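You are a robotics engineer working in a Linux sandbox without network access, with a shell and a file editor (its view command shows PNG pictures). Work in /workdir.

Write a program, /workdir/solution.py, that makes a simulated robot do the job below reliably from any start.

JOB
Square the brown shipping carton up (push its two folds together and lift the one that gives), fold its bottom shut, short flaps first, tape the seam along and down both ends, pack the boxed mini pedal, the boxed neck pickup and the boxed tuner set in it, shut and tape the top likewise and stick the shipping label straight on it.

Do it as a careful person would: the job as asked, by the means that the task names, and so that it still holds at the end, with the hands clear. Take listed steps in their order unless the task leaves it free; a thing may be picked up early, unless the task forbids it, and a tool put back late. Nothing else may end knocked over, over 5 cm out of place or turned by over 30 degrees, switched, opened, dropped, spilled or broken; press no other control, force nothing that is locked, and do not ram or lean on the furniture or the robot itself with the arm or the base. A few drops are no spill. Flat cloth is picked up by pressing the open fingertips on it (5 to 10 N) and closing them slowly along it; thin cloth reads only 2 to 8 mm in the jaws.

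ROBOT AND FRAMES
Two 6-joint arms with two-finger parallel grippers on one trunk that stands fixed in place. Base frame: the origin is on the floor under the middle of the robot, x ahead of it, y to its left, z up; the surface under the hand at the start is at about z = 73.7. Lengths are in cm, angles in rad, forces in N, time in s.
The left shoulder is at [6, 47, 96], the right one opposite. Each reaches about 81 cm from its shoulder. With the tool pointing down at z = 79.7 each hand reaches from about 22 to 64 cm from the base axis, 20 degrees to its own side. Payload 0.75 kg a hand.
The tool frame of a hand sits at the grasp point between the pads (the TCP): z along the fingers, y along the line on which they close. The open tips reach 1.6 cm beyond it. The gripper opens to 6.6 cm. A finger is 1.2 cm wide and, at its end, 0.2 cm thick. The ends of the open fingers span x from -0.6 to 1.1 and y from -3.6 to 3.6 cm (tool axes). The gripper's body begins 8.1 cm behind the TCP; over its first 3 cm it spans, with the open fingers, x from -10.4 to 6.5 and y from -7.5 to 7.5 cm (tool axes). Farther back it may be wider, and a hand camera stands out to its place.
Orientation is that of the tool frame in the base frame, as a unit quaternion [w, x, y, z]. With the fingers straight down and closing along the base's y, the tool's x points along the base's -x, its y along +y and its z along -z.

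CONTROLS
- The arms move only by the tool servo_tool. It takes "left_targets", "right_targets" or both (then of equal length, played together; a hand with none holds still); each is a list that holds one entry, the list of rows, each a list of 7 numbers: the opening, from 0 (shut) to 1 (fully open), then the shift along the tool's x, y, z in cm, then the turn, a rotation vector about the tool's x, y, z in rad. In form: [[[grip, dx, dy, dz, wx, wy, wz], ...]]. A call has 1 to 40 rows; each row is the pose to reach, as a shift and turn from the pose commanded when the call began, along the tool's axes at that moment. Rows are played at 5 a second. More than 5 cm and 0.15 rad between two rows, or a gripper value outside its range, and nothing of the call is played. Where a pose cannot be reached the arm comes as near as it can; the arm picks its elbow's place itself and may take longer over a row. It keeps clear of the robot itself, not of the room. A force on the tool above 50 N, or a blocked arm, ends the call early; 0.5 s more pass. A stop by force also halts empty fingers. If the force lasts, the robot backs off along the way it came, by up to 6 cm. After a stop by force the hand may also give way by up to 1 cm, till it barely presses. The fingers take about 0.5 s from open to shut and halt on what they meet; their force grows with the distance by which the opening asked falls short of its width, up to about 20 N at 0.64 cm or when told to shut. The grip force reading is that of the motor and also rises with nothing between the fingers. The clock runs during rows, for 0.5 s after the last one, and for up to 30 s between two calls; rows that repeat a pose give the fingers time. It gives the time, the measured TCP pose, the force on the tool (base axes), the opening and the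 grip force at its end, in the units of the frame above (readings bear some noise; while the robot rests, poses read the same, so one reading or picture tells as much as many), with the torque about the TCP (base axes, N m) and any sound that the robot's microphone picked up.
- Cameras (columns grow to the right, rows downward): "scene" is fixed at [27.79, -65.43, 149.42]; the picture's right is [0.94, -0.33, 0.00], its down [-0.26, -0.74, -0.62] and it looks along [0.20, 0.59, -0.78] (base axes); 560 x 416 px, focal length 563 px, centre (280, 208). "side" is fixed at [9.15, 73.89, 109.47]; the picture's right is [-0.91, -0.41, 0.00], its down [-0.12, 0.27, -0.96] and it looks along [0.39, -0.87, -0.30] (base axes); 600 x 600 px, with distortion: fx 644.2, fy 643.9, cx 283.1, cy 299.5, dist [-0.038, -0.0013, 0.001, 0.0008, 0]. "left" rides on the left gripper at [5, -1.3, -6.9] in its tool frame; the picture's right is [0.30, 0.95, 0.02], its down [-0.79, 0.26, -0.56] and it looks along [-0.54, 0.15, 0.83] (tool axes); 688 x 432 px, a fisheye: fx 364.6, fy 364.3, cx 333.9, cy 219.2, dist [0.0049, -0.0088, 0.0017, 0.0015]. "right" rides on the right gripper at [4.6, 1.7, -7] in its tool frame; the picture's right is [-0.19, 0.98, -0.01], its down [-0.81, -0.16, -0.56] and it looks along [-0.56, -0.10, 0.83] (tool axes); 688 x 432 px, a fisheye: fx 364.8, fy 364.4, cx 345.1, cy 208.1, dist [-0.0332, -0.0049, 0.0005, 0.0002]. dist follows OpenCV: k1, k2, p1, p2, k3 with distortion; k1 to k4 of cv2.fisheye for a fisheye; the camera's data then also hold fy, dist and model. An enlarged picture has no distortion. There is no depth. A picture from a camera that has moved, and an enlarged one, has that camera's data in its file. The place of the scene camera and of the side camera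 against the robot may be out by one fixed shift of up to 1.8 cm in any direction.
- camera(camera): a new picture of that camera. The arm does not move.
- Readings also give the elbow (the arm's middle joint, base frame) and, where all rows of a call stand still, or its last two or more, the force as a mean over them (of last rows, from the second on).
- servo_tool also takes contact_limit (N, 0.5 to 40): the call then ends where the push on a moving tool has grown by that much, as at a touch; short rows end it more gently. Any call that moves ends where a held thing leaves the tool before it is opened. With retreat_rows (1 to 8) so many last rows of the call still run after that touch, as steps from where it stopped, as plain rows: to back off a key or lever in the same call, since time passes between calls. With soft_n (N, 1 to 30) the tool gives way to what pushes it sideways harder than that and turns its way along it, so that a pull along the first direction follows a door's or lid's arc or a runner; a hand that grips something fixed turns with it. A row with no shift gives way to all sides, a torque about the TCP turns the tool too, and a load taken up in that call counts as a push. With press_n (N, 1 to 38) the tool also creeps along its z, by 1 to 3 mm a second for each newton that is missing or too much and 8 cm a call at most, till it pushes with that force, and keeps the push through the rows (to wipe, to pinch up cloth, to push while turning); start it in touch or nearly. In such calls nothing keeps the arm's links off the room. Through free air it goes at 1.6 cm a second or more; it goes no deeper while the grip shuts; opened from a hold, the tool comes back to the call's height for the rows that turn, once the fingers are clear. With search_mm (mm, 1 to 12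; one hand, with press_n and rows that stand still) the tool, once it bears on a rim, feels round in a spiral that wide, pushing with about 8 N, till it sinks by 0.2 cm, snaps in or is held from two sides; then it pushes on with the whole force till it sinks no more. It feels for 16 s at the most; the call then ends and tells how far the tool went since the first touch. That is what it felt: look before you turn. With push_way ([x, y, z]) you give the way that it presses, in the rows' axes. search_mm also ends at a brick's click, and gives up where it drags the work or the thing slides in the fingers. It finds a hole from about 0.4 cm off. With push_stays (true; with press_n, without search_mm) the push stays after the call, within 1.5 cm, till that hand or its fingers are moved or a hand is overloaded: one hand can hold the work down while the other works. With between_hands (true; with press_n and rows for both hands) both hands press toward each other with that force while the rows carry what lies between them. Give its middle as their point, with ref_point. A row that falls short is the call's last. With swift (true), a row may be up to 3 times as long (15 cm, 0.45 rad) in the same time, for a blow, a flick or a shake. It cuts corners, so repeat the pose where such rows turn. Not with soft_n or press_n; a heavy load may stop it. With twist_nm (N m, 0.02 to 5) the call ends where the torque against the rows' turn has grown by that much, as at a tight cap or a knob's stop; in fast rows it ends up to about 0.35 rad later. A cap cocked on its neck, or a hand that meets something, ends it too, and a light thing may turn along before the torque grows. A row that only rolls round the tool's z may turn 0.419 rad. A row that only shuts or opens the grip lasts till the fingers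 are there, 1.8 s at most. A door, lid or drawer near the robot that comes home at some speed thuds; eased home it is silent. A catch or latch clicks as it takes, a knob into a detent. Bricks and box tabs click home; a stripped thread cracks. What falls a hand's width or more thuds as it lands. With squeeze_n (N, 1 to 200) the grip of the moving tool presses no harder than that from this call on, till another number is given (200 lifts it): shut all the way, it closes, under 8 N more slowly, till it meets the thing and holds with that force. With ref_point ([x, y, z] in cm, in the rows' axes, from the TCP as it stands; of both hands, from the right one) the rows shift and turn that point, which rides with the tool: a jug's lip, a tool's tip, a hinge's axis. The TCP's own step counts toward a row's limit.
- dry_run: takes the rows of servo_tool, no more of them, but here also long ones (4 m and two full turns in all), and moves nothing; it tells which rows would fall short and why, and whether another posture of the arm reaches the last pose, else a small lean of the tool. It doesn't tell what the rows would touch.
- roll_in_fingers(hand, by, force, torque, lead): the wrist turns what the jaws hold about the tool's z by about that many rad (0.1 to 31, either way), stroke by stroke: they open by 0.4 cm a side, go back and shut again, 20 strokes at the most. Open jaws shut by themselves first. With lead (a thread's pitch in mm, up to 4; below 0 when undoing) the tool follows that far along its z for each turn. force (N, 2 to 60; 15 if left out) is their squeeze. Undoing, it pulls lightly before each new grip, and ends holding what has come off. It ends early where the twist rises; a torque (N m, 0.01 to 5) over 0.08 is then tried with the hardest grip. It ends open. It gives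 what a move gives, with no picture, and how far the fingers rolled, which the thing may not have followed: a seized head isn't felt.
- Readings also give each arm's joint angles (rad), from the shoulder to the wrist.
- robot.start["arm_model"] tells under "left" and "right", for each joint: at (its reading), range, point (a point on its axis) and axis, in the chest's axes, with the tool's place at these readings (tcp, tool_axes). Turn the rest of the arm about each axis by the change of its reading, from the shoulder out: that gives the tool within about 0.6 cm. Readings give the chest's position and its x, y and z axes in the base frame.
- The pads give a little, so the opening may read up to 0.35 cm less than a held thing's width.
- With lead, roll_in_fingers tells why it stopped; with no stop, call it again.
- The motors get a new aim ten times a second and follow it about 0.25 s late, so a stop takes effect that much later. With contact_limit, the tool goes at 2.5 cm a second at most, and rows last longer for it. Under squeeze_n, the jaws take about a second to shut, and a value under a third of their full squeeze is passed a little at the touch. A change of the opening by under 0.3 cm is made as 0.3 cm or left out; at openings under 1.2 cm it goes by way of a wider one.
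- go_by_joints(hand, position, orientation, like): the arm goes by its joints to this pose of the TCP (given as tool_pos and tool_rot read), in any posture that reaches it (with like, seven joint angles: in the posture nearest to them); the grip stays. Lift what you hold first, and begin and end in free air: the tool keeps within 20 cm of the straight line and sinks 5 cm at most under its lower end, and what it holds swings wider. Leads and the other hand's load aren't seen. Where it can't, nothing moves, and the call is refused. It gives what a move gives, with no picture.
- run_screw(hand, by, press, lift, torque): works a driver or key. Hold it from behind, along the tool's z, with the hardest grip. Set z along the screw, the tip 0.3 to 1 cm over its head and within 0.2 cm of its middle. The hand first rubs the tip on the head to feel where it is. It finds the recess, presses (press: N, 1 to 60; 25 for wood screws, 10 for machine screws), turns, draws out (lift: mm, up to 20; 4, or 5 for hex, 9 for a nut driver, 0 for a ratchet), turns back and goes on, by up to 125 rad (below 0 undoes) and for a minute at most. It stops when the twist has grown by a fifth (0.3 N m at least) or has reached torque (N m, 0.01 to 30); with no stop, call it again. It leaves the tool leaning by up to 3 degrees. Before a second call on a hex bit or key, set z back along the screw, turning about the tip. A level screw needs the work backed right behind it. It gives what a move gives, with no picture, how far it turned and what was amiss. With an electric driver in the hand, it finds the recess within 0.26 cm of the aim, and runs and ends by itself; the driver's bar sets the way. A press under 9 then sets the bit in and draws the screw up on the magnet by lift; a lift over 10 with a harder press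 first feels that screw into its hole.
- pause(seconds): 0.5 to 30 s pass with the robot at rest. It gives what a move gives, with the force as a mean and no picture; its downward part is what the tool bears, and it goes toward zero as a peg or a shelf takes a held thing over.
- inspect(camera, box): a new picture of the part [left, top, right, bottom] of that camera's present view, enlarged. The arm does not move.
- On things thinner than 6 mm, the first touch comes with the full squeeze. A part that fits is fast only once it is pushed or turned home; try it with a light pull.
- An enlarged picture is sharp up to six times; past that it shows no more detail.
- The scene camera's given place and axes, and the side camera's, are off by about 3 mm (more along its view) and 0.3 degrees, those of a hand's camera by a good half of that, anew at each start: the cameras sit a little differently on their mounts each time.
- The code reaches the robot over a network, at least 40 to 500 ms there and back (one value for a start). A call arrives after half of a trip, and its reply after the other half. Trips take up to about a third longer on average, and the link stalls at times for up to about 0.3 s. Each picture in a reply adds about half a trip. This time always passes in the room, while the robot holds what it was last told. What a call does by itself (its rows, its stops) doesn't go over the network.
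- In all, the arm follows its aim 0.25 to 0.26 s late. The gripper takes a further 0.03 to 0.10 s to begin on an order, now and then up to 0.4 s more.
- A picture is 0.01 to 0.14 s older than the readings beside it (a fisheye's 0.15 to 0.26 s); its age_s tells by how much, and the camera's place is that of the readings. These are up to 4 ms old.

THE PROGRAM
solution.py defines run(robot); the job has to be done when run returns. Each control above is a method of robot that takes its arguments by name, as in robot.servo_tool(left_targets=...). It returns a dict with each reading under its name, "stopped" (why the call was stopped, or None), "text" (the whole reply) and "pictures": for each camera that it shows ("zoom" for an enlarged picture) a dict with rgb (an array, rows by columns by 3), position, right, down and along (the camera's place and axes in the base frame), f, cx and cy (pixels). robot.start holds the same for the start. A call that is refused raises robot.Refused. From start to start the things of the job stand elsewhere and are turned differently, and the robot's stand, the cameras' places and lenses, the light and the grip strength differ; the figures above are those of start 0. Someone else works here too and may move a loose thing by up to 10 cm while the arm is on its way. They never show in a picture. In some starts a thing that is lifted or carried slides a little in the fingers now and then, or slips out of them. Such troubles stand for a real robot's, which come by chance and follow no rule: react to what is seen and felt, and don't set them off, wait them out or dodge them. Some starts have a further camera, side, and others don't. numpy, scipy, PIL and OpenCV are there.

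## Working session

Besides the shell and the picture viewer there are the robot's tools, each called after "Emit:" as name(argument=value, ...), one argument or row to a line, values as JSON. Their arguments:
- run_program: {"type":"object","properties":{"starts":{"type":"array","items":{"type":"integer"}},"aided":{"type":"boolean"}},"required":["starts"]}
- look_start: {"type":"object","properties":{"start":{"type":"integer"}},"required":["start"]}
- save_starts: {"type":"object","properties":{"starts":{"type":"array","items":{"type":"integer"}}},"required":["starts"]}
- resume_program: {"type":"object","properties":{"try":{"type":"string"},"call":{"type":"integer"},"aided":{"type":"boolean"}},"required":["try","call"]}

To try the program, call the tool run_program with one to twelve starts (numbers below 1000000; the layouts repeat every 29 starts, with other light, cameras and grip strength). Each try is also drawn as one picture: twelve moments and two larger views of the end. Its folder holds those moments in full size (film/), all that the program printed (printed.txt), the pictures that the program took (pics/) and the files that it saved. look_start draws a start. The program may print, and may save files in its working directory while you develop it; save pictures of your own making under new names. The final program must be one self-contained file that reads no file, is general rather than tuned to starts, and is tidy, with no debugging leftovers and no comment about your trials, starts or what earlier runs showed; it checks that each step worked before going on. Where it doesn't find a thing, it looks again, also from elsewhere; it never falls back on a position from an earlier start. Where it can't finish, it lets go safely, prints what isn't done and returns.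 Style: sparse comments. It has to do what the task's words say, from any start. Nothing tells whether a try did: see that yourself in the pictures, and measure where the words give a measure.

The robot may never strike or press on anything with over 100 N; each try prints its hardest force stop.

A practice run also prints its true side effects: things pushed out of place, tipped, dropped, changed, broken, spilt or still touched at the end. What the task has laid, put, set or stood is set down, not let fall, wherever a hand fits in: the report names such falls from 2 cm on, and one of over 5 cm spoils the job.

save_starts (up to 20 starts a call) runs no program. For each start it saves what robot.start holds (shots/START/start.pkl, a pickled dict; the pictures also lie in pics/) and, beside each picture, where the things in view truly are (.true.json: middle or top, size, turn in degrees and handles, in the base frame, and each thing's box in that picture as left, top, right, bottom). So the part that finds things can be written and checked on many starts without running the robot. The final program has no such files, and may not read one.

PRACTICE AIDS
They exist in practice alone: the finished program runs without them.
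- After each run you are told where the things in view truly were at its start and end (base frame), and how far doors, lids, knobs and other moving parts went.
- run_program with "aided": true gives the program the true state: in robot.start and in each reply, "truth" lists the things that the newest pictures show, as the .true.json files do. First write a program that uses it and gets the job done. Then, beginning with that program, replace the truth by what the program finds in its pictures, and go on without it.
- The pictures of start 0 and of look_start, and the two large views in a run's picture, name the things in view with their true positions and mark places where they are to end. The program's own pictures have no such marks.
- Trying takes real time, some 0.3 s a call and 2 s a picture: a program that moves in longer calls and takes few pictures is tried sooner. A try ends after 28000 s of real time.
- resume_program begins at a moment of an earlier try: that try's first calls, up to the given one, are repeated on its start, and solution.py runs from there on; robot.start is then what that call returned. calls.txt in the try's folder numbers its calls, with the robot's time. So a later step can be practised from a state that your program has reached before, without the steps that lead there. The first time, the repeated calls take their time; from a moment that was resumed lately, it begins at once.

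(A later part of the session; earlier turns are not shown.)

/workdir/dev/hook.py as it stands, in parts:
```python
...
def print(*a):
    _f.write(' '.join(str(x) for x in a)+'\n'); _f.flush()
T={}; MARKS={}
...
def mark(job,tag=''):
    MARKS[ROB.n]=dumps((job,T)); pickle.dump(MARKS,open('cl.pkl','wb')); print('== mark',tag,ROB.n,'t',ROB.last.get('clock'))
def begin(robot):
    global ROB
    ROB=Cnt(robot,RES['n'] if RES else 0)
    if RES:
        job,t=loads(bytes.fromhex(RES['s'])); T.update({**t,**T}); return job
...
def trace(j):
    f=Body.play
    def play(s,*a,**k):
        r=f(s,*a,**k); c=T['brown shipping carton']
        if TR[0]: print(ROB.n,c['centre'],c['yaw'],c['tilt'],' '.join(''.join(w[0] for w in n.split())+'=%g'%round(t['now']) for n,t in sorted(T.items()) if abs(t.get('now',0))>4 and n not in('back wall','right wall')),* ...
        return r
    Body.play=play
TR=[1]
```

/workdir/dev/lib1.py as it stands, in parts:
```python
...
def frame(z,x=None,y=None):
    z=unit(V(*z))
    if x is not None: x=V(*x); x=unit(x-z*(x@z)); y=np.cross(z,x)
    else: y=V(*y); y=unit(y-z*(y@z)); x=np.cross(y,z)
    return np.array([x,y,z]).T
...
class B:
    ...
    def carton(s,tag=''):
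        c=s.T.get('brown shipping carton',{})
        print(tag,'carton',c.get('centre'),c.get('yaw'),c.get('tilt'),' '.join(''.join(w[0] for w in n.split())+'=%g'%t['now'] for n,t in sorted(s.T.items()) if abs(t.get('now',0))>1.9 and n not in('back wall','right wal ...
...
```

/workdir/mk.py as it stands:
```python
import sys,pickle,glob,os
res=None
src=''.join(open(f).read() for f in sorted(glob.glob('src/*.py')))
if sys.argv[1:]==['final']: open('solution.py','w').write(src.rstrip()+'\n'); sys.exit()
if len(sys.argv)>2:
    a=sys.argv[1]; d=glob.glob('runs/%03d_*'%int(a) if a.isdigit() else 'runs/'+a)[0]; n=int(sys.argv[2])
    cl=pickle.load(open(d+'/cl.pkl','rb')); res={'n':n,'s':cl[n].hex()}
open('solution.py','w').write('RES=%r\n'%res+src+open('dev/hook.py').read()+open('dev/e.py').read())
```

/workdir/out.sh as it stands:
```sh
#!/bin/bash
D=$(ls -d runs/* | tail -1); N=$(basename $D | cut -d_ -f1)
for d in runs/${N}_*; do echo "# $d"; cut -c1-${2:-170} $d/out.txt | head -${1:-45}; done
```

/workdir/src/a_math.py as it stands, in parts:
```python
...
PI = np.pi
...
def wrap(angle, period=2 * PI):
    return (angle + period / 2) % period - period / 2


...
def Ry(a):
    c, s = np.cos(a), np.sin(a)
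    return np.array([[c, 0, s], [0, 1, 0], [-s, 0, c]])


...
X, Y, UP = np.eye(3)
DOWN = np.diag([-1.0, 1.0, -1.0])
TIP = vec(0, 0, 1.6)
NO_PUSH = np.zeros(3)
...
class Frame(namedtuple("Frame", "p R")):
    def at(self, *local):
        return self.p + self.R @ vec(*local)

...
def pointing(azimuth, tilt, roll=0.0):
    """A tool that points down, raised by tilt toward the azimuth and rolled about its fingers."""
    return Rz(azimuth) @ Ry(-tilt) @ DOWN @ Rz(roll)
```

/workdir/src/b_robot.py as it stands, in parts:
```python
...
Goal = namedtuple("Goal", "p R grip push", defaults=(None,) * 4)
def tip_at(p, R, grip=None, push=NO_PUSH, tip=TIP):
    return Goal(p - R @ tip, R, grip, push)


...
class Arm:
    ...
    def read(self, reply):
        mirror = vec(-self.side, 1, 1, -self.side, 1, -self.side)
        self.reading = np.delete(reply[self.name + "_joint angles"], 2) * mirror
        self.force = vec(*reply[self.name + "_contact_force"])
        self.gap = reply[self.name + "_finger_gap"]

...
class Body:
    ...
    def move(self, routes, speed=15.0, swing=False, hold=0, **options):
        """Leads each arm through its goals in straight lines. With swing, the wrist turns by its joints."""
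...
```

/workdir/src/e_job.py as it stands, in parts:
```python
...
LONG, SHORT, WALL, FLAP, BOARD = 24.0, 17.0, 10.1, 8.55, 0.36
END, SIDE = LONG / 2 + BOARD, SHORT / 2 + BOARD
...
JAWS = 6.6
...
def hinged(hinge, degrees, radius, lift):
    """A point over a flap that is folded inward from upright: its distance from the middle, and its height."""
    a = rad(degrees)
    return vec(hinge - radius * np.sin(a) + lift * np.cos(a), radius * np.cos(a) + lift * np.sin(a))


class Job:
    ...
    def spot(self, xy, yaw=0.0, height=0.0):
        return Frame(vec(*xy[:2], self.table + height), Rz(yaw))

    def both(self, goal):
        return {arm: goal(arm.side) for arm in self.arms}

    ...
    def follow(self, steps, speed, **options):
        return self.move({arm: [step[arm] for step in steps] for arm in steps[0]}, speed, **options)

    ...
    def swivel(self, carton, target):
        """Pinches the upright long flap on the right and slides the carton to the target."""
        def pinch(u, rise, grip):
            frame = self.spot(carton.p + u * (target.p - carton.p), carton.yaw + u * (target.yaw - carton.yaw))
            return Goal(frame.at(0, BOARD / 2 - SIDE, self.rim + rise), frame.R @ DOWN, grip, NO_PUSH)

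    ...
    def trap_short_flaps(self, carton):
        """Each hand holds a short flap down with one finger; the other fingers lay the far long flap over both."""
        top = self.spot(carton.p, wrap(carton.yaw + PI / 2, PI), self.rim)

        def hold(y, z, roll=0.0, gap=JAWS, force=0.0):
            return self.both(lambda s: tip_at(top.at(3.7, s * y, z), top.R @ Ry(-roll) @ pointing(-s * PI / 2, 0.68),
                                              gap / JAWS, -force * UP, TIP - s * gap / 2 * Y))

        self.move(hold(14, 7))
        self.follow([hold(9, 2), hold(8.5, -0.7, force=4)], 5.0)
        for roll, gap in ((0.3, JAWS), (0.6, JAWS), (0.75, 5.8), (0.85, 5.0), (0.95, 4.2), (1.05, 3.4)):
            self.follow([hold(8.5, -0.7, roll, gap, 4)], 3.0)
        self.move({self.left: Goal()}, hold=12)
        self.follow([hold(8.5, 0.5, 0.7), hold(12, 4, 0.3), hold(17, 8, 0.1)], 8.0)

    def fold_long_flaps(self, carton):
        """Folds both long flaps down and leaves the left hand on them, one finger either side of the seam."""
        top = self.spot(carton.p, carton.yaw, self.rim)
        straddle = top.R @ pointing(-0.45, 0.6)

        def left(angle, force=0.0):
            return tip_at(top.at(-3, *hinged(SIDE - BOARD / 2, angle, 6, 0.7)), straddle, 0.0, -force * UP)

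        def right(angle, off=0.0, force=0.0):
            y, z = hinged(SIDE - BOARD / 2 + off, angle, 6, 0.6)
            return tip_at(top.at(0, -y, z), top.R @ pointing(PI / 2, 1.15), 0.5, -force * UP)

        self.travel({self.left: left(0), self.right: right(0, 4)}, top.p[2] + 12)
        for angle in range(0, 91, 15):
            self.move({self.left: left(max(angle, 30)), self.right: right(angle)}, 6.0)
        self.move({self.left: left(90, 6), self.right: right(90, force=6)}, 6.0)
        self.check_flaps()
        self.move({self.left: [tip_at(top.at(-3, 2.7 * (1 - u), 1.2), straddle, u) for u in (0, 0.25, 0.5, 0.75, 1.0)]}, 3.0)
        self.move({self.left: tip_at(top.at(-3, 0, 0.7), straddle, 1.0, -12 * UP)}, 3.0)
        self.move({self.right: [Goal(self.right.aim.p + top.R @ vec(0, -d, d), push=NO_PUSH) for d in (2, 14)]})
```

Emit:
resume_program(
  try="051_start0",
  call=70,
  aided=true,
)

```text
start 0: the program ran to its end; ended at 167 s after 14 calls; force stops 0; side effects: none; picture: runs/052_start0/film.png
truly, at the start (base frame, cm): brown shipping carton middle [40.6, -9.1, 73.9], turned -88.0 degrees; boxed mini pedal middle [27.8, 24.4, 75.8], turned -79.0 degrees; brown shipping carton inside top [36.1, -9.2, 82.6], turned -88.0 degrees; boxed neck pickup middle [37.1, 18.2, 75.5], turned -86.0 degrees; boxed tuner set middle [45.3, 23.0, 75.6], turned -74.0 degrees; shipping label middle [54.8, 27.2, 81.2], turned -87.0 degrees; brown shipping carton left bottom flap middle [31.5, -5.8, 74.6], turned to 0.0 degrees (shut 90.0, open 0.0); power plug middle [43.6, 30.7, 74.2], turned -105.0 degrees; brown shipping carton left wall middle [40.5, -5.6, 74.6], turned to 2.0 degrees (shut 90.0, open 0.0); brown shipping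 carton front bottom flap middle [31.2, -9.4, 73.9], turned to 0.0 degrees (shut 90.0, open 0.0); label feeder middle [57.4, 27.3, 77.5], turned -87.0 degrees; power lead middle [35.0, 37.4, 74.0]; brown shipping carton left top flap middle [49.4, -5.3, 74.6], turned to 0.0 degrees (shut 90.0, open 0.0); brown shipping carton front top flap middle [49.9, -8.8, 73.9], turned to 0.0 degrees (shut 90.0, open 0.0); power plug middle [45.9, 42.8, 74.2], turned -71.0 degrees; brown shipping carton back bottom flap middle [31.7, -26.3, 74.9], turned to 0.0 degrees (shut 90.0, open 0.0)
truly, at the end (base frame, cm): brown shipping carton middle [30.7, -6.2, 87.4], turned -88.0 degrees; boxed mini pedal middle [27.8, 24.4, 75.8], turned -79.0 degrees; brown shipping carton inside top [39.4, -5.9, 91.8], turned -88.0 degrees; boxed neck pickup middle [37.1, 18.2, 75.5], turned -86.0 degrees; boxed tuner set middle [45.3, 23.0, 75.6], turned -74.0 degrees; shipping label middle [54.8, 27.2, 81.2], turned -87.0 degrees; brown shipping carton right bottom flap middle [39.8, -14.1, 92.2], turned to 88.3 degrees (shut 90.0, open 0.0); brown shipping carton left bottom flap middle [39.0, 1.7, 93.0], turned to 77.6 degrees (shut 90.0, open 0.0); brown shipping carton back bottom flap middle [46.5, -6.3, 96.5], turned to 21.1 degrees (shut 90.0, open 0.0); brown shipping carton right wall middle [39.8, -18.4, 87.4], turned to 87.7 degrees (shut 90.0, open 0.0); brown shipping carton left wall middle [39.0, 5.9, 87.4], turned to 87.7 degrees (shut 90.0, open 0.0); brown shipping carton back wall middle [48.1, -6.3, 87.4], turned to 92.3 degrees (shut 90.0, open 0.0); brown shipping carton front bottom flap middle [30.7, -6.2, 96.7], turned to 0.0 degrees (shut 90.0, open 0.0); brown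 shipping carton right top flap middle [39.8, -18.4, 78.4], turned to -0.0 degrees (shut 90.0, open 0.0); brown shipping carton left top flap middle [39.0, 5.9, 78.4], turned to 0.0 degrees (shut 90.0, open 0.0); brown shipping carton back top flap middle [48.2, -6.3, 78.0], turned to -1.0 degrees (shut 90.0, open 0.0)
truly, parts that move: brown shipping carton left bottom flap turns from 90 (shut) to 0 (open) degrees: 0 at the start, 0 to 122.4 on the way, 77.6 at the end; brown shipping carton left wall turns from 90 (shut) to 0 (open) degrees: 2 at the start, 2 to 89.2 on the way, 87.7 at the end; brown shipping carton front bottom flap turns from 90 (shut) to 0 (open) degrees: 0 at the start, 0 to 0 on the way, 0 at the end; brown shipping carton left top flap turns from 90 (shut) to 0 (open) degrees: 0 at the start, 0 to 0 on the way, 0 at the end; brown shipping carton front top flap turns from 90 (shut) to 0 (open) degrees: 0 at the start, -0.1 to 0 on the way, -0.1 at the end; brown shipping carton back bottom flap turns from 90 (shut) to 0 (open) degrees: 0 at the start, 0 to 44.6 on the way, 21.1 at the end; brown shipping carton right wall turns from 90 (shut) to 0 (open) degrees: 89.2 at the start, 87.7 to 89.2 on the way, 87.7 at the end; brown shipping carton right bottom flap turns from 90 (shut) to 0 (open) degrees: -0 at the start, -0 to 123.3 on the way, 88.3 at the end
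```

```bash
cd /workdir && ./out.sh
```

```text
# runs/052_start0
71 [31.0, -5.6, 87.4] -89.0 90 lbf=70 lw=88 rbf=70 [ 0.1 -0.1  0. ] [ 0.2 -0.1 -0.2]
72 [31.0, -5.6, 87.4] -89.0 90 lbf=107 lw=88 rbf=108 [ 0.2  0.3 -0.2] [ 0.2 -0.3  0. ]
73 [31.1, -5.6, 87.4] -89.0 90 bbf=5 lbf=114 lw=88 rbf=113 [0.3 0.3 0.3] [ 0.1 -0.1  0.3]
74 [31.0, -5.5, 87.4] -90.0 90 bbf=20 lbf=114 lw=88 rbf=111 [0.3 0.3 0.2] [ 0.1 -0.1  0.1]
75 [31.1, -5.4, 87.4] -90.0 90 bbf=30 lbf=105 lw=88 rbf=103 [ 0.1  0.3 -0.3] [ 0.  -0.1 -0.3]
  ! 76 ['right hand out of reach, approached as far as the arm can: row 30 (row 30: joint 6 at its end (1 is at the shoulder); short by 0.2 cm and 0.105 rad)']
  ! 77 ['right hand out of reach, approached as far as the arm can: row 21 (row 21: joint 6 at its end (1 is at the shoulder); short by 0.3 cm and 0.017 rad)']
78 [30.8, -5.5, 87.4] -90.0 90 bbf=34 lbf=102 lw=88 rbf=102 [-0.3  0.2 -0.5] [-0.2 -0.1 -0.4]
  ! 79 ['right hand out of reach, approached as far as the arm can: row 2 (row 2: joint 6 at its end (1 is at the shoulder); short by 0.9 cm and 0.07 rad)']
79 [30.9, -5.5, 87.4] -90.0 90 bbf=39 lbf=99 lw=88 rbf=97 [-0.6  0.1 -0.6] [-0.7 -0.1 -0.7]
  ! 80 ['right hand out of reach, approached as far as the arm can: row 1 (row 1: joint 6 at its end (1 is at the shoulder); short by 0.2 cm and 0.052 rad)']
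80 [30.9, -5.7, 87.4] -90.0 90 bbf=45 lbf=95 lw=88 rbf=92 [-0.9  0.1 -0.9] [-1.2 -0.1 -1. ]
81 [30.9, -5.7, 87.4] -90.0 90 bbf=45 lbf=95 lw=88 rbf=92 [-0.9  0.1 -0.9] [-1.2 -0.1 -1. ]
84 [30.7, -6.2, 87.4] -88.0 90 bbf=21 lbf=78 lw=88 rbf=88 [-2.2  0.1 -1.9] [-3.3 -0.7 -0.8]
== mark trap 84 t 167.3
Traceback (most recent call last):
  File "solution.py", line 836, in run
    assert T['back bottom flap']['now']>22
           ^^^^^^^^^^^^^^^^^^^^^^^^^^^^^^^
AssertionError
```

```bash
cd /workdir && grep -m2 -i "out of reach" runs/052_start0/calls.txt runs/052_start0/printed.txt | cut -c1-500; python3 - <<'E'
s=open('src/e_job.py').read()
a=s.index("        def hold(y, z, roll"); b=s.index("    def fold_long_flaps")
s=s[:a]+'''        def fingers(x, z, roll=0.0, gap=JAWS, y=8.5, outer=False):
            return self.both(lambda s: tip_at(top.at(-x, s * y, z), top.R @ Ry(roll) @ pointing(-s * PI / 2, 0.68),
                                              gap / JAWS, -2 * UP, TIP + (-s if outer else s) * gap / 2 * Y))

        def press(angle, roll):
            return fingers(*hinged(SIDE - BOARD / 2, angle, 6.2, 0.6), roll, outer=True)

        self.move(fingers(3.7, 7, y=14))
        self.follow([fingers(3.7, 2), fingers(3.7, -0.3)], 5.0)
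        for step in [fingers(3.7, -0.3, roll, gap) for roll, gap in ((0.3, JAWS), (0.6, JAWS), (0.85, 4.8))]+[press(45, 0.65), press(60, 0.4), press(75, 0.2), press(92, 0)]:
            self.follow([step], 3.0)
        self.move({self.left: Goal()}, hold=12)
        self.follow([press(60, 0), fingers(3.7, 9, y=15)], 8.0)

'''+s[b:]
s=s.replace("lay the far long flap over both","lay the near long flap over both")
s=s.replace("return Goal(frame.at(0, BOARD / 2 - SIDE, self.rim + rise), frame.R @ DOWN, grip, NO_PUSH)","return Goal(frame.at(0, BOARD / 2 - SIDE, self.rim + rise), frame.R @ pointing(0, lean), grip, NO_PUSH)")
s=s.replace('''        def pinch(u, rise, grip):''','''        lean = 0.35 * (carton.yaw + target.yaw > 0.8)

        def pinch(u, rise, grip):''')
open('src/e_job.py','w').write(s)
E
cat > dev/e.py <<'E'
def run(robot):
  try:
    j=begin(robot); trace(j)
    j.trap_short_flaps(j.carton); mark(j,'trap'); TR[0]=0
    assert T['front bottom flap']['now']>22
    c=j.see_carton('half'); j.swivel(j.spot(c.p,c.yaw+PI),j.spot(j.HOME)); mark(j,'swivel')
    c=j.see_carton('half'); TR[0]=1; j.fold_long_flaps(j.spot(c.p,wrap(c.yaw,PI))); mark(j,'long')
  except Exception: print(traceback.format_exc()[-200:])
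E
python3 mk.py 51 70
```

```text
(no output)
```

Emit:
resume_program(
  try="051_start0",
  call=70,
  aided=true,
)

```text
start 0: the program ran to its end; ended at 138 s after 11 calls; force stops 0; side effects: none; picture: runs/053_start0/film.png
truly, at the start (base frame, cm): brown shipping carton middle [40.6, -9.1, 73.9], turned -88.0 degrees; boxed mini pedal middle [27.8, 24.4, 75.8], turned -79.0 degrees; brown shipping carton inside top [36.1, -9.2, 82.6], turned -88.0 degrees; boxed neck pickup middle [37.1, 18.2, 75.5], turned -86.0 degrees; boxed tuner set middle [45.3, 23.0, 75.6], turned -74.0 degrees; shipping label middle [54.8, 27.2, 81.2], turned -87.0 degrees; brown shipping carton left bottom flap middle [31.5, -5.8, 74.6], turned to 0.0 degrees (shut 90.0, open 0.0); power plug middle [43.6, 30.7, 74.2], turned -105.0 degrees; brown shipping carton left wall middle [40.5, -5.6, 74.6], turned to 2.0 degrees (shut 90.0, open 0.0); brown shipping carton front bottom flap middle [31.2, -9.4, 73.9], turned to 0.0 degrees (shut 90.0, open 0.0); label feeder middle [57.4, 27.3, 77.5], turned -87.0 degrees; power lead middle [35.0, 37.4, 74.0]; brown shipping carton left top flap middle [49.4, -5.3, 74.6], turned to 0.0 degrees (shut 90.0, open 0.0); brown shipping carton front top flap middle [49.9, -8.8, 73.9], turned to 0.0 degrees (shut 90.0, open 0.0); power plug middle [45.9, 42.8, 74.2], turned -71.0 degrees; brown shipping carton back bottom flap middle [31.7, -26.3, 74.9], turned to 0.0 degrees (shut 90.0, open 0.0)
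truly, at the end (base frame, cm): brown shipping carton middle [35.7, -8.7, 87.4], turned -94.0 degrees; boxed mini pedal middle [27.8, 24.4, 75.8], turned -79.0 degrees; brown shipping carton inside top [44.4, -9.3, 91.8], turned -94.0 degrees; boxed neck pickup middle [37.1, 18.2, 75.5], turned -86.0 degrees; boxed tuner set middle [45.3, 23.0, 75.6], turned -74.0 degrees; shipping label middle [54.8, 27.2, 81.2], turned -87.0 degrees; brown shipping carton front bottom flap middle [36.2, -8.7, 96.7], turned to 6.7 degrees (shut 90.0, open 0.0); brown shipping carton right bottom flap middle [43.8, -17.4, 93.5], turned to 70.4 degrees (shut 90.0, open 0.0); brown shipping carton right wall middle [43.5, -21.5, 87.4], turned to 89.7 degrees (shut 90.0, open 0.0); brown shipping carton left bottom flap middle [45.0, -1.3, 93.4], turned to 72.0 degrees (shut 90.0, open 0.0); brown shipping carton left wall middle [45.3, 2.8, 87.4], turned to 89.7 degrees (shut 90.0, open 0.0); brown shipping carton back bottom flap middle [53.0, -10.0, 96.7], turned to -0.0 degrees (shut 90.0, open 0.0); brown shipping carton right top flap middle [43.5, -21.5, 78.4], turned to -0.0 degrees (shut 90.0, open 0.0); brown shipping carton front top flap middle [35.7, -8.6, 78.0], turned to -1.1 degrees (shut 90.0, open 0.0); brown shipping carton back wall middle [53.0, -10.0, 87.4], turned to 90.3 degrees (shut 90.0, open 0.0); brown shipping carton left top flap middle [45.3, 2.8, 78.4], turned to 0.0 degrees (shut 90.0, open 0.0)
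truly, parts that move: brown shipping carton left bottom flap turns from 90 (shut) to 0 (open) degrees: 0 at the start, 0 to 101.1 on the way, 72 at the end; brown shipping carton left wall turns from 90 (shut) to 0 (open) degrees: 2 at the start, 2 to 89.7 on the way, 89.7 at the end; brown shipping carton front bottom flap turns from 90 (shut) to 0 (open) degrees: 0 at the start, 0 to 24.6 on the way, 6.7 at the end; brown shipping carton left top flap turns from 90 (shut) to 0 (open) degrees: 0 at the start, 0 to 0 on the way, 0 at the end; brown shipping carton front top flap turns from 90 (shut) to 0 (open) degrees: 0 at the start, -2.2 to 0.1 on the way, -1.1 at the end; brown shipping carton back bottom flap turns from 90 (shut) to 0 (open) degrees: 0 at the start, 0 to 0 on the way, -0 at the end; brown shipping carton right bottom flap turns from 90 (shut) to 0 (open) degrees: 70.5 at the start, 70.4 to 103.3 on the way, 70.4 at the end; brown shipping carton right wall turns from 90 (shut) to 0 (open) degrees: 87.7 at the start, 87.7 to 89.7 on the way, 89.7 at the end
```

```bash
cd /workdir && ./out.sh
```

```text
# runs/053_start0
71 [31.0, -5.6, 87.4] -89.0 90 lbf=70 lw=88 rbf=70 [-0.1  0.1  0.3] [ 0.1 -0.   0.2]
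72 [31.1, -5.7, 87.4] -89.0 90 lbf=98 lw=88 rbf=101 [-0.   0.2 -0.3] [-0.  -0.1 -0.1]
73 [31.1, -5.7, 87.4] -89.0 90 lbf=101 lw=88 rbf=103 [ 0.1  0.1 -0.1] [ 0.1 -0.2 -0. ]
74 [31.2, -5.6, 87.4] -89.0 90 fbf=12 lbf=100 lw=88 rbf=102 [ 0.3  0.2 -0.1] [-0.  -0.  -0.1]
75 [33.1, -5.6, 87.4] -90.0 90 fbf=25 lbf=96 lw=88 rbf=98 [ 0.2  0.2 -0.3] [ 0.1 -0.1 -0.3]
76 [37.4, -5.6, 87.4] -90.0 90 fbf=8 lbf=88 lw=88 rbf=86 [0.2 0.2 0.2] [ 0.2 -0.2  0.2]
77 [39.6, -5.6, 87.4] -90.0 90 fbf=8 lbf=88 lw=88 rbf=83 [ 0.  -0.   0.4] [-0.  -0.   0.2]
78 [40.8, -5.6, 87.4] -90.0 90 fbf=8 lbf=88 lw=88 rbf=83 [0.1 0.1 0.2] [0.  0.1 0.1]
79 [41.5, -5.8, 87.4] -90.0 90 fbf=8 lbf=89 lw=88 rbf=90 [-0.1  0.1 -0.1] [-0.1  0.2 -0. ]
80 [41.6, -5.8, 87.4] -90.0 90 fbf=8 lbf=89 lw=88 rbf=90 [-0.   0.1 -0.1] [-0.1  0.1 -0. ]
81 [35.7, -8.7, 87.4] -94.0 90 fbf=7 lbf=72 lw=90 rbf=70 [-0.1 -0.   0.4] [ 0.1 -0.   0.2]
== mark trap 81 t 137.7
Traceback (most recent call last):
  File "solution.py", line 841, in run
    assert T['front bottom flap']['now']>22
           ^^^^^^^^^^^^^^^^^^^^^^^^^^^^^^^^
AssertionError
```

```bash
cd /workdir && ls && wc -l src/*.py dev/*.py && cat src/a_math.py src/b_robot.py
```

```text
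dev
last.sh
m.png
m1.png
mk.py
out.sh
out.txt
pics
runs
shots
show.py
solution.py
src
start0
tail.sh
   80 src/a_math.py
  232 src/b_robot.py
  136 src/c_view.py
  292 src/e_job.py
   24 dev/base0.py
   39 dev/cam0.py
    8 dev/e.py
    4 dev/env.py
   95 dev/hook.py
   11 dev/k1.py
   29 dev/k2.py
   19 dev/k3.py
   25 dev/k4.py
   20 dev/k5.py
   16 dev/k6.py
    6 dev/k7.py
   14 dev/k8.py
   16 dev/kp.py
   25 dev/lay.py
  162 dev/lib1.py
   15 dev/mont.py
   15 dev/mosaic.py
   13 dev/rect.py
 1296 total
"""Erects, tapes, packs, seals and labels a shipping carton. Lengths in cm, angles in rad, forces in N."""
from collections import namedtuple

import cv2
import numpy as np
from scipy.spatial.transform import Rotation

PI = np.pi
rad = np.radians


def vec(*values):
    return np.array(values, float)


def norm(v):
    return np.linalg.norm(v, axis=-1)


def unit(v):
    return v / (norm(v)[..., None] + 1e-12)


def wrap(angle, period=2 * PI):
    return (angle + period / 2) % period - period / 2


def rot(w):
    return Rotation.from_rotvec(w).as_matrix()


def rotvec(R):
    return Rotation.from_matrix(R).as_rotvec()


def Rx(a):
    c, s = np.cos(a), np.sin(a)
    return np.array([[1, 0, 0], [0, c, -s], [0, s, c]])


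def Ry(a):
    c, s = np.cos(a), np.sin(a)
    return np.array([[c, 0, s], [0, 1, 0], [-s, 0, c]])


def Rz(a):
    c, s = np.cos(a), np.sin(a)
    return np.array([[c, -s, 0], [s, c, 0], [0, 0, 1]])


X, Y, UP = np.eye(3)
DOWN = np.diag([-1.0, 1.0, -1.0])
TIP = vec(0, 0, 1.6)
NO_PUSH = np.zeros(3)


class Failed(Exception):
    """A step could not be done."""


class Frame(namedtuple("Frame", "p R")):
    def at(self, *local):
        return self.p + self.R @ vec(*local)

    def world(self, points):
        return self.p + points @ self.R.T

    def local(self, points):
        return (points - self.p) @ self.R

    @property
    def yaw(self):
        return np.arctan2(self.R[1, 0], self.R[0, 0])


def pointing(azimuth, tilt, roll=0.0):
    """A tool that points down, raised by tilt toward the azimuth and rolled about its fingers."""
    return Rz(azimuth) @ Ry(-tilt) @ DOWN @ Rz(roll)


# ---------------------------------------------------------------- arms

Goal = namedtuple("Goal", "p R grip push", defaults=(None,) * 4)


def tip_at(p, R, grip=None, push=NO_PUSH, tip=TIP):
    return Goal(p - R @ tip, R, grip, push)


def gaze(target, azimuth, tilt, distance):
    """A goal from which the hand's camera sees the target past the open fingers."""
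    R = pointing(azimuth, tilt - 0.35)
    return Goal(target - R @ (vec(4.8, 0, -7) + distance * Ry(-0.35) @ UP), R, 1.0, NO_PUSH)


class Arm:
    """Kinematics of one arm, with its calibration and a model of its soft joints."""

    LOW = vec(-3.054, -1.815, 0.035, -3.054, -1.832, -3.054) + 0.02
    HIGH = vec(3.054, 1.221, 3.106, 3.054, 2.199, 3.054) - 0.02
    UPPER, FORE, HAND = vec(5.955, 0, 30), 30.0, 20.0
    FLANGE = Ry(PI / 2)
    FRICTION = vec(1.7, 11.0, 7.5, 4.0, 4.0, 3.0) * 1e-3
    COMPLIANCE = vec(16.0, 4.2, 3.8, 8.5, 6.0, 0.0) * 1e-5
    SAG = np.array([[0, 0, 0], [49.7, 33.2, -2.5], [0, 29.6, 14.7], [0, 0, 33], [0, 0, 16], [0, 0, 0]]) * 1e-5

    def __init__(self, name):
        self.name = name
        self.side = 1 if name == "left" else -1
        self.shoulder = vec(6, 47 * self.side, 96)
        self.offset, self.shift, self.mount = np.zeros(6), np.zeros(3), np.zeros(6)
        self.way, self.bias = np.zeros(6), np.zeros(6)
        self.grip, self.push = 1.0, NO_PUSH
        self.weight, self.balance, self.contact = 0.0, np.zeros(3), TIP

    def links(self, q):
        """Joint axes, a point on each axis, and the tool pose of the uncalibrated arm."""
        upper = Rz(q[0]) @ Ry(q[1])
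        fore = upper @ Ry(q[2] - PI / 2)
        rolled = fore @ Rx(q[3])
        hand = rolled @ Ry(q[4])
        elbow = self.shoulder + upper @ self.UPPER
        wrist = elbow + self.FORE * fore[:, 0]
        axes = np.array([UP, upper[:, 1], upper[:, 1], fore[:, 0], rolled[:, 1], hand[:, 0]])
        points = np.array([self.shoulder, self.shoulder, elbow, wrist, wrist, wrist])
        return axes, points, wrist + self.HAND * hand[:, 0], hand @ Rx(q[5]) @ self.FLANGE

    def pose(self, q):
        p, R = self.links(q)[2:]
        return p + self.shift, R

    def solve(self, p, R, bend=1):
        """Joint angles for a true tool pose; bend is the sign of the wrist's pitch joint."""
        w = p - self.shift - self.HAND * R[:, 2] - self.shoulder
        upper, crank = norm(self.UPPER), np.arctan2(self.UPPER[0], self.UPPER[2])
        d = min(norm(w), upper + self.FORE - 0.1)
        q1 = np.arctan2(w[1], w[0])
        q2 = np.arctan2(norm(w[:2]), w[2]) - crank - np.arccos((upper**2 + d**2 - self.FORE**2) / (2 * upper * d))
        q3 = PI + crank - np.arccos((upper**2 + self.FORE**2 - d**2) / (2 * upper * self.FORE))
        W = (Rz(q1) @ Ry(q2 + q3 - PI / 2)).T @ R @ self.FLANGE.T
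        return vec(q1, q2, q3, np.arctan2(bend * W[1, 0], -bend * W[2, 0]),
                   bend * np.arccos(np.clip(W[0, 0], -1, 1)), np.arctan2(bend * W[0, 1], bend * W[0, 2]))

    def limited(self, q):
        return np.clip(q, self.LOW + self.offset, self.HIGH + self.offset)

    def shortfall(self, p, R, bend=1):
        got_p, got_R = self.pose(self.limited(self.solve(p, R, bend)))
        return norm(got_p - p) + self.HAND * norm(rotvec(got_R.T @ R))

    def read(self, reply):
        mirror = vec(-self.side, 1, 1, -self.side, 1, -self.side)
        self.reading = np.delete(reply[self.name + "_joint angles"], 2) * mirror
        self.force = vec(*reply[self.name + "_contact_force"])
        self.gap = reply[self.name + "_finger_gap"]

    def adopt(self):
        """Takes the place where the arm stands as its aim, as the controller does after a stop."""
        self.sent = self.links(self.reading)[2:]
        self.q = self.reading + self.offset
        self.way, self.push = np.zeros(6), np.zeros(3)

    def command(self, q, push):
        """The pose to send so that the joints, despite sag and friction, come to q and push as asked."""
        self.way = np.clip(self.way + (q - self.q) / 0.002, -1, 1)
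        self.q, self.push = q, push
        axes, points, p, R = self.links(q)
        levers = np.diff([points[1], points[2], points[3], p], axis=0)
        sag = (self.SAG * (axes @ np.cross(levers, UP).T)).sum(1)
        torque = (np.cross(axes, p + R @ self.contact - points) @ push
                  + np.cross(axes, p + R @ self.balance - points) @ UP * self.weight)
        aim = q - self.offset + self.bias + sag + self.FRICTION * self.way + self.COMPLIANCE * torque
        return self.links(np.clip(aim, self.LOW, self.HIGH))[2:]

    @property
    def bend(self):
        return 1 if self.q[4] >= 0 else -1

    @property
    def aim(self):
        return Goal(*self.pose(self.q), self.grip, self.push)

    @property
    def now(self):
        return Goal(*self.pose(self.reading + self.offset))

    @property
    def tip(self):
        return self.now.p + self.now.R @ TIP

    @property
    def lag(self):
        return self.aim.p - self.now.p

    def between(self, a, b, u, swing):
        """Joint angles a fraction u of the way from goal a to goal b."""
        if swing:
            qa, qb = self.solve(a.p, a.R, self.bend), self.solve(b.p, b.R, self.bend)
            R = self.pose(qa + u * (qb - qa))[1]
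        else:
            R = a.R @ rot(u * rotvec(a.R.T @ b.R))
        return self.limited(self.solve(a.p + u * (b.p - a.p), R, self.bend))

    def stride(self, qs):
        """The largest step of a joint path, as a share of what one row may do."""
        poses = [self.pose(q) for q in qs]
        turns = [norm(rotvec(a[1].T @ b[1])) for a, b in zip(poses, poses[1:])]
        return max(max(turns) / 0.125, np.abs(np.diff(qs, axis=0)).max() / 0.2)


class Body:
    """Moves both arms in the calibrated frame and takes pictures."""

    def __init__(self, robot):
        self.robot = robot
        self.left, self.right = self.arms = Arm("left"), Arm("right")
        self.scene_error = np.zeros(6)
        self.heard = ""
        self.note(robot.start)
        for arm in self.arms:
            arm.adopt()

    def note(self, reply):
        for arm in self.arms:
            arm.read(reply)
        self.heard += " ".join(line for line in reply.get("text", "").split("\n") if line.startswith("heard"))
        return not reply.get("stopped")

    def jump(self, arm, q):
        """Goes by the joints, through free air; this also puts the record of the arm's aim right."""
        before = arm.q
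        p, R = arm.command(q, np.zeros(3))
        x, y, z, w = Rotation.from_matrix(R).as_quat()
        like = np.insert((q - arm.offset) * vec(-arm.side, 1, 1, -arm.side, 1, -arm.side), 2, 0)
        try:
            done = self.note(self.robot.go_by_joints(hand=arm.name, position=p.tolist(),
                                                     orientation=vec(w, x, y, z).tolist(), like=like.tolist()))
        except self.robot.Refused:
            arm.q = before
            return False
        arm.sent = p, R
        if not done:
            arm.adopt()
        return done

    def play(self, paths, hold=0, **options):
        """Plays equally long lists of (joint angles, grip, push), one for each moving arm."""
        rows = {arm: [(*arm.sent, arm.grip)] for arm in paths}
        for steps in zip(*paths.values()):
            ends = {arm: (rows[arm][-1], arm.command(q, push), grip) for arm, (q, grip, push) in zip(paths, steps)}
            parts = 1 + int(max(max(norm(b[0] - a[0]) / 4.9, norm(rotvec(a[1].T @ b[1])) / 0.148)
                                for a, b, _ in ends.values()))
            for arm, (a, b, grip) in ends.items():
                rows[arm] += [(a[0] + u * (b[0] - a[0]), a[1] @ rot(u * rotvec(a[1].T @ b[1])), grip)
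                              for u in np.arange(1, parts + 1) / parts]
        rows = {arm: r[1:] + r[-1:] * hold for arm, r in rows.items()}
        for first in range(0, max(map(len, rows.values())), 40):
            targets = {}
            for arm, r in rows.items():
                p0, R0 = arm.sent
                chunk = r[first:first + 40]
                targets[arm.name + "_targets"] = [[np.r_[grip, (p - p0) @ R0, rotvec(R0.T @ R)].tolist()
                                                   for p, R, grip in chunk]]
                arm.sent, arm.grip = chunk[-1][:2], chunk[-1][2]
            if not self.note(self.robot.servo_tool(**targets, **options)):
                for arm in rows:
                    arm.adopt()
                    self.jump(arm, arm.q)
                return False
        return True

    def move(self, routes, speed=15.0, swing=False, hold=0, **options):
        """Leads each arm through its goals in straight lines. With swing, the wrist turns by its joints."""
        routes = {arm: [r] if isinstance(r, Goal) else r for arm, r in routes.items()}
        here = {arm: arm.aim for arm in routes}
        paths = {arm: [] for arm in routes}
        for k in range(max(map(len, routes.values()))):
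            there = {arm: Goal(*(old if new is None else new for old, new in zip(here[arm], r[min(k, len(r) - 1)])))
                     for arm, r in routes.items()}
            n = 1 + int(max(max(norm(there[a].p - here[a].p) * 5 / speed, norm(there[a].push - here[a].push) / 3)
                            for a in routes) - 1e-6)
            for _ in range(3):
                us = np.linspace(0, 1, n + 1)
                qs = {a: [a.between(here[a], there[a], u, swing) for u in us] for a in routes}
                excess = max(a.stride(qs[a]) for a in routes)
                if excess <= 1:
                    break
                n = min(int(n * excess) + 1, 80)
            for a in routes:
                paths[a] += [(q, there[a].grip, here[a].push + u * (there[a].push - here[a].push))
                             for q, u in zip(qs[a][1:], us[1:])]
            here = there
        return self.play(paths, hold, **options)

    def travel(self, goals, height):
        """Takes each arm up to the height, across and down to its goal."""
        def above(goal):
            return goal._replace(p=vec(*goal.p[:2], max(goal.p[2], height)), push=NO_PUSH)

        low = {arm: above(arm.aim) for arm in goals if arm.aim.p[2] < height - 0.5}
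        return ((not low or self.move(low))
                and self.move({arm: [above(goal), goal] for arm, goal in goals.items()}, 20.0, swing=True))

    def look(self, camera, box=None):
        """A calibrated picture from the scene camera or from an arm's camera."""
        name = getattr(camera, "name", camera)
        reply = self.robot.camera(camera=name) if box is None else self.robot.inspect(camera=name, box=box)
        view = View(reply["pictures"][name if box is None else "zoom"], None if camera == "scene" else camera)
        view.place(self.scene_error)
        return view
```

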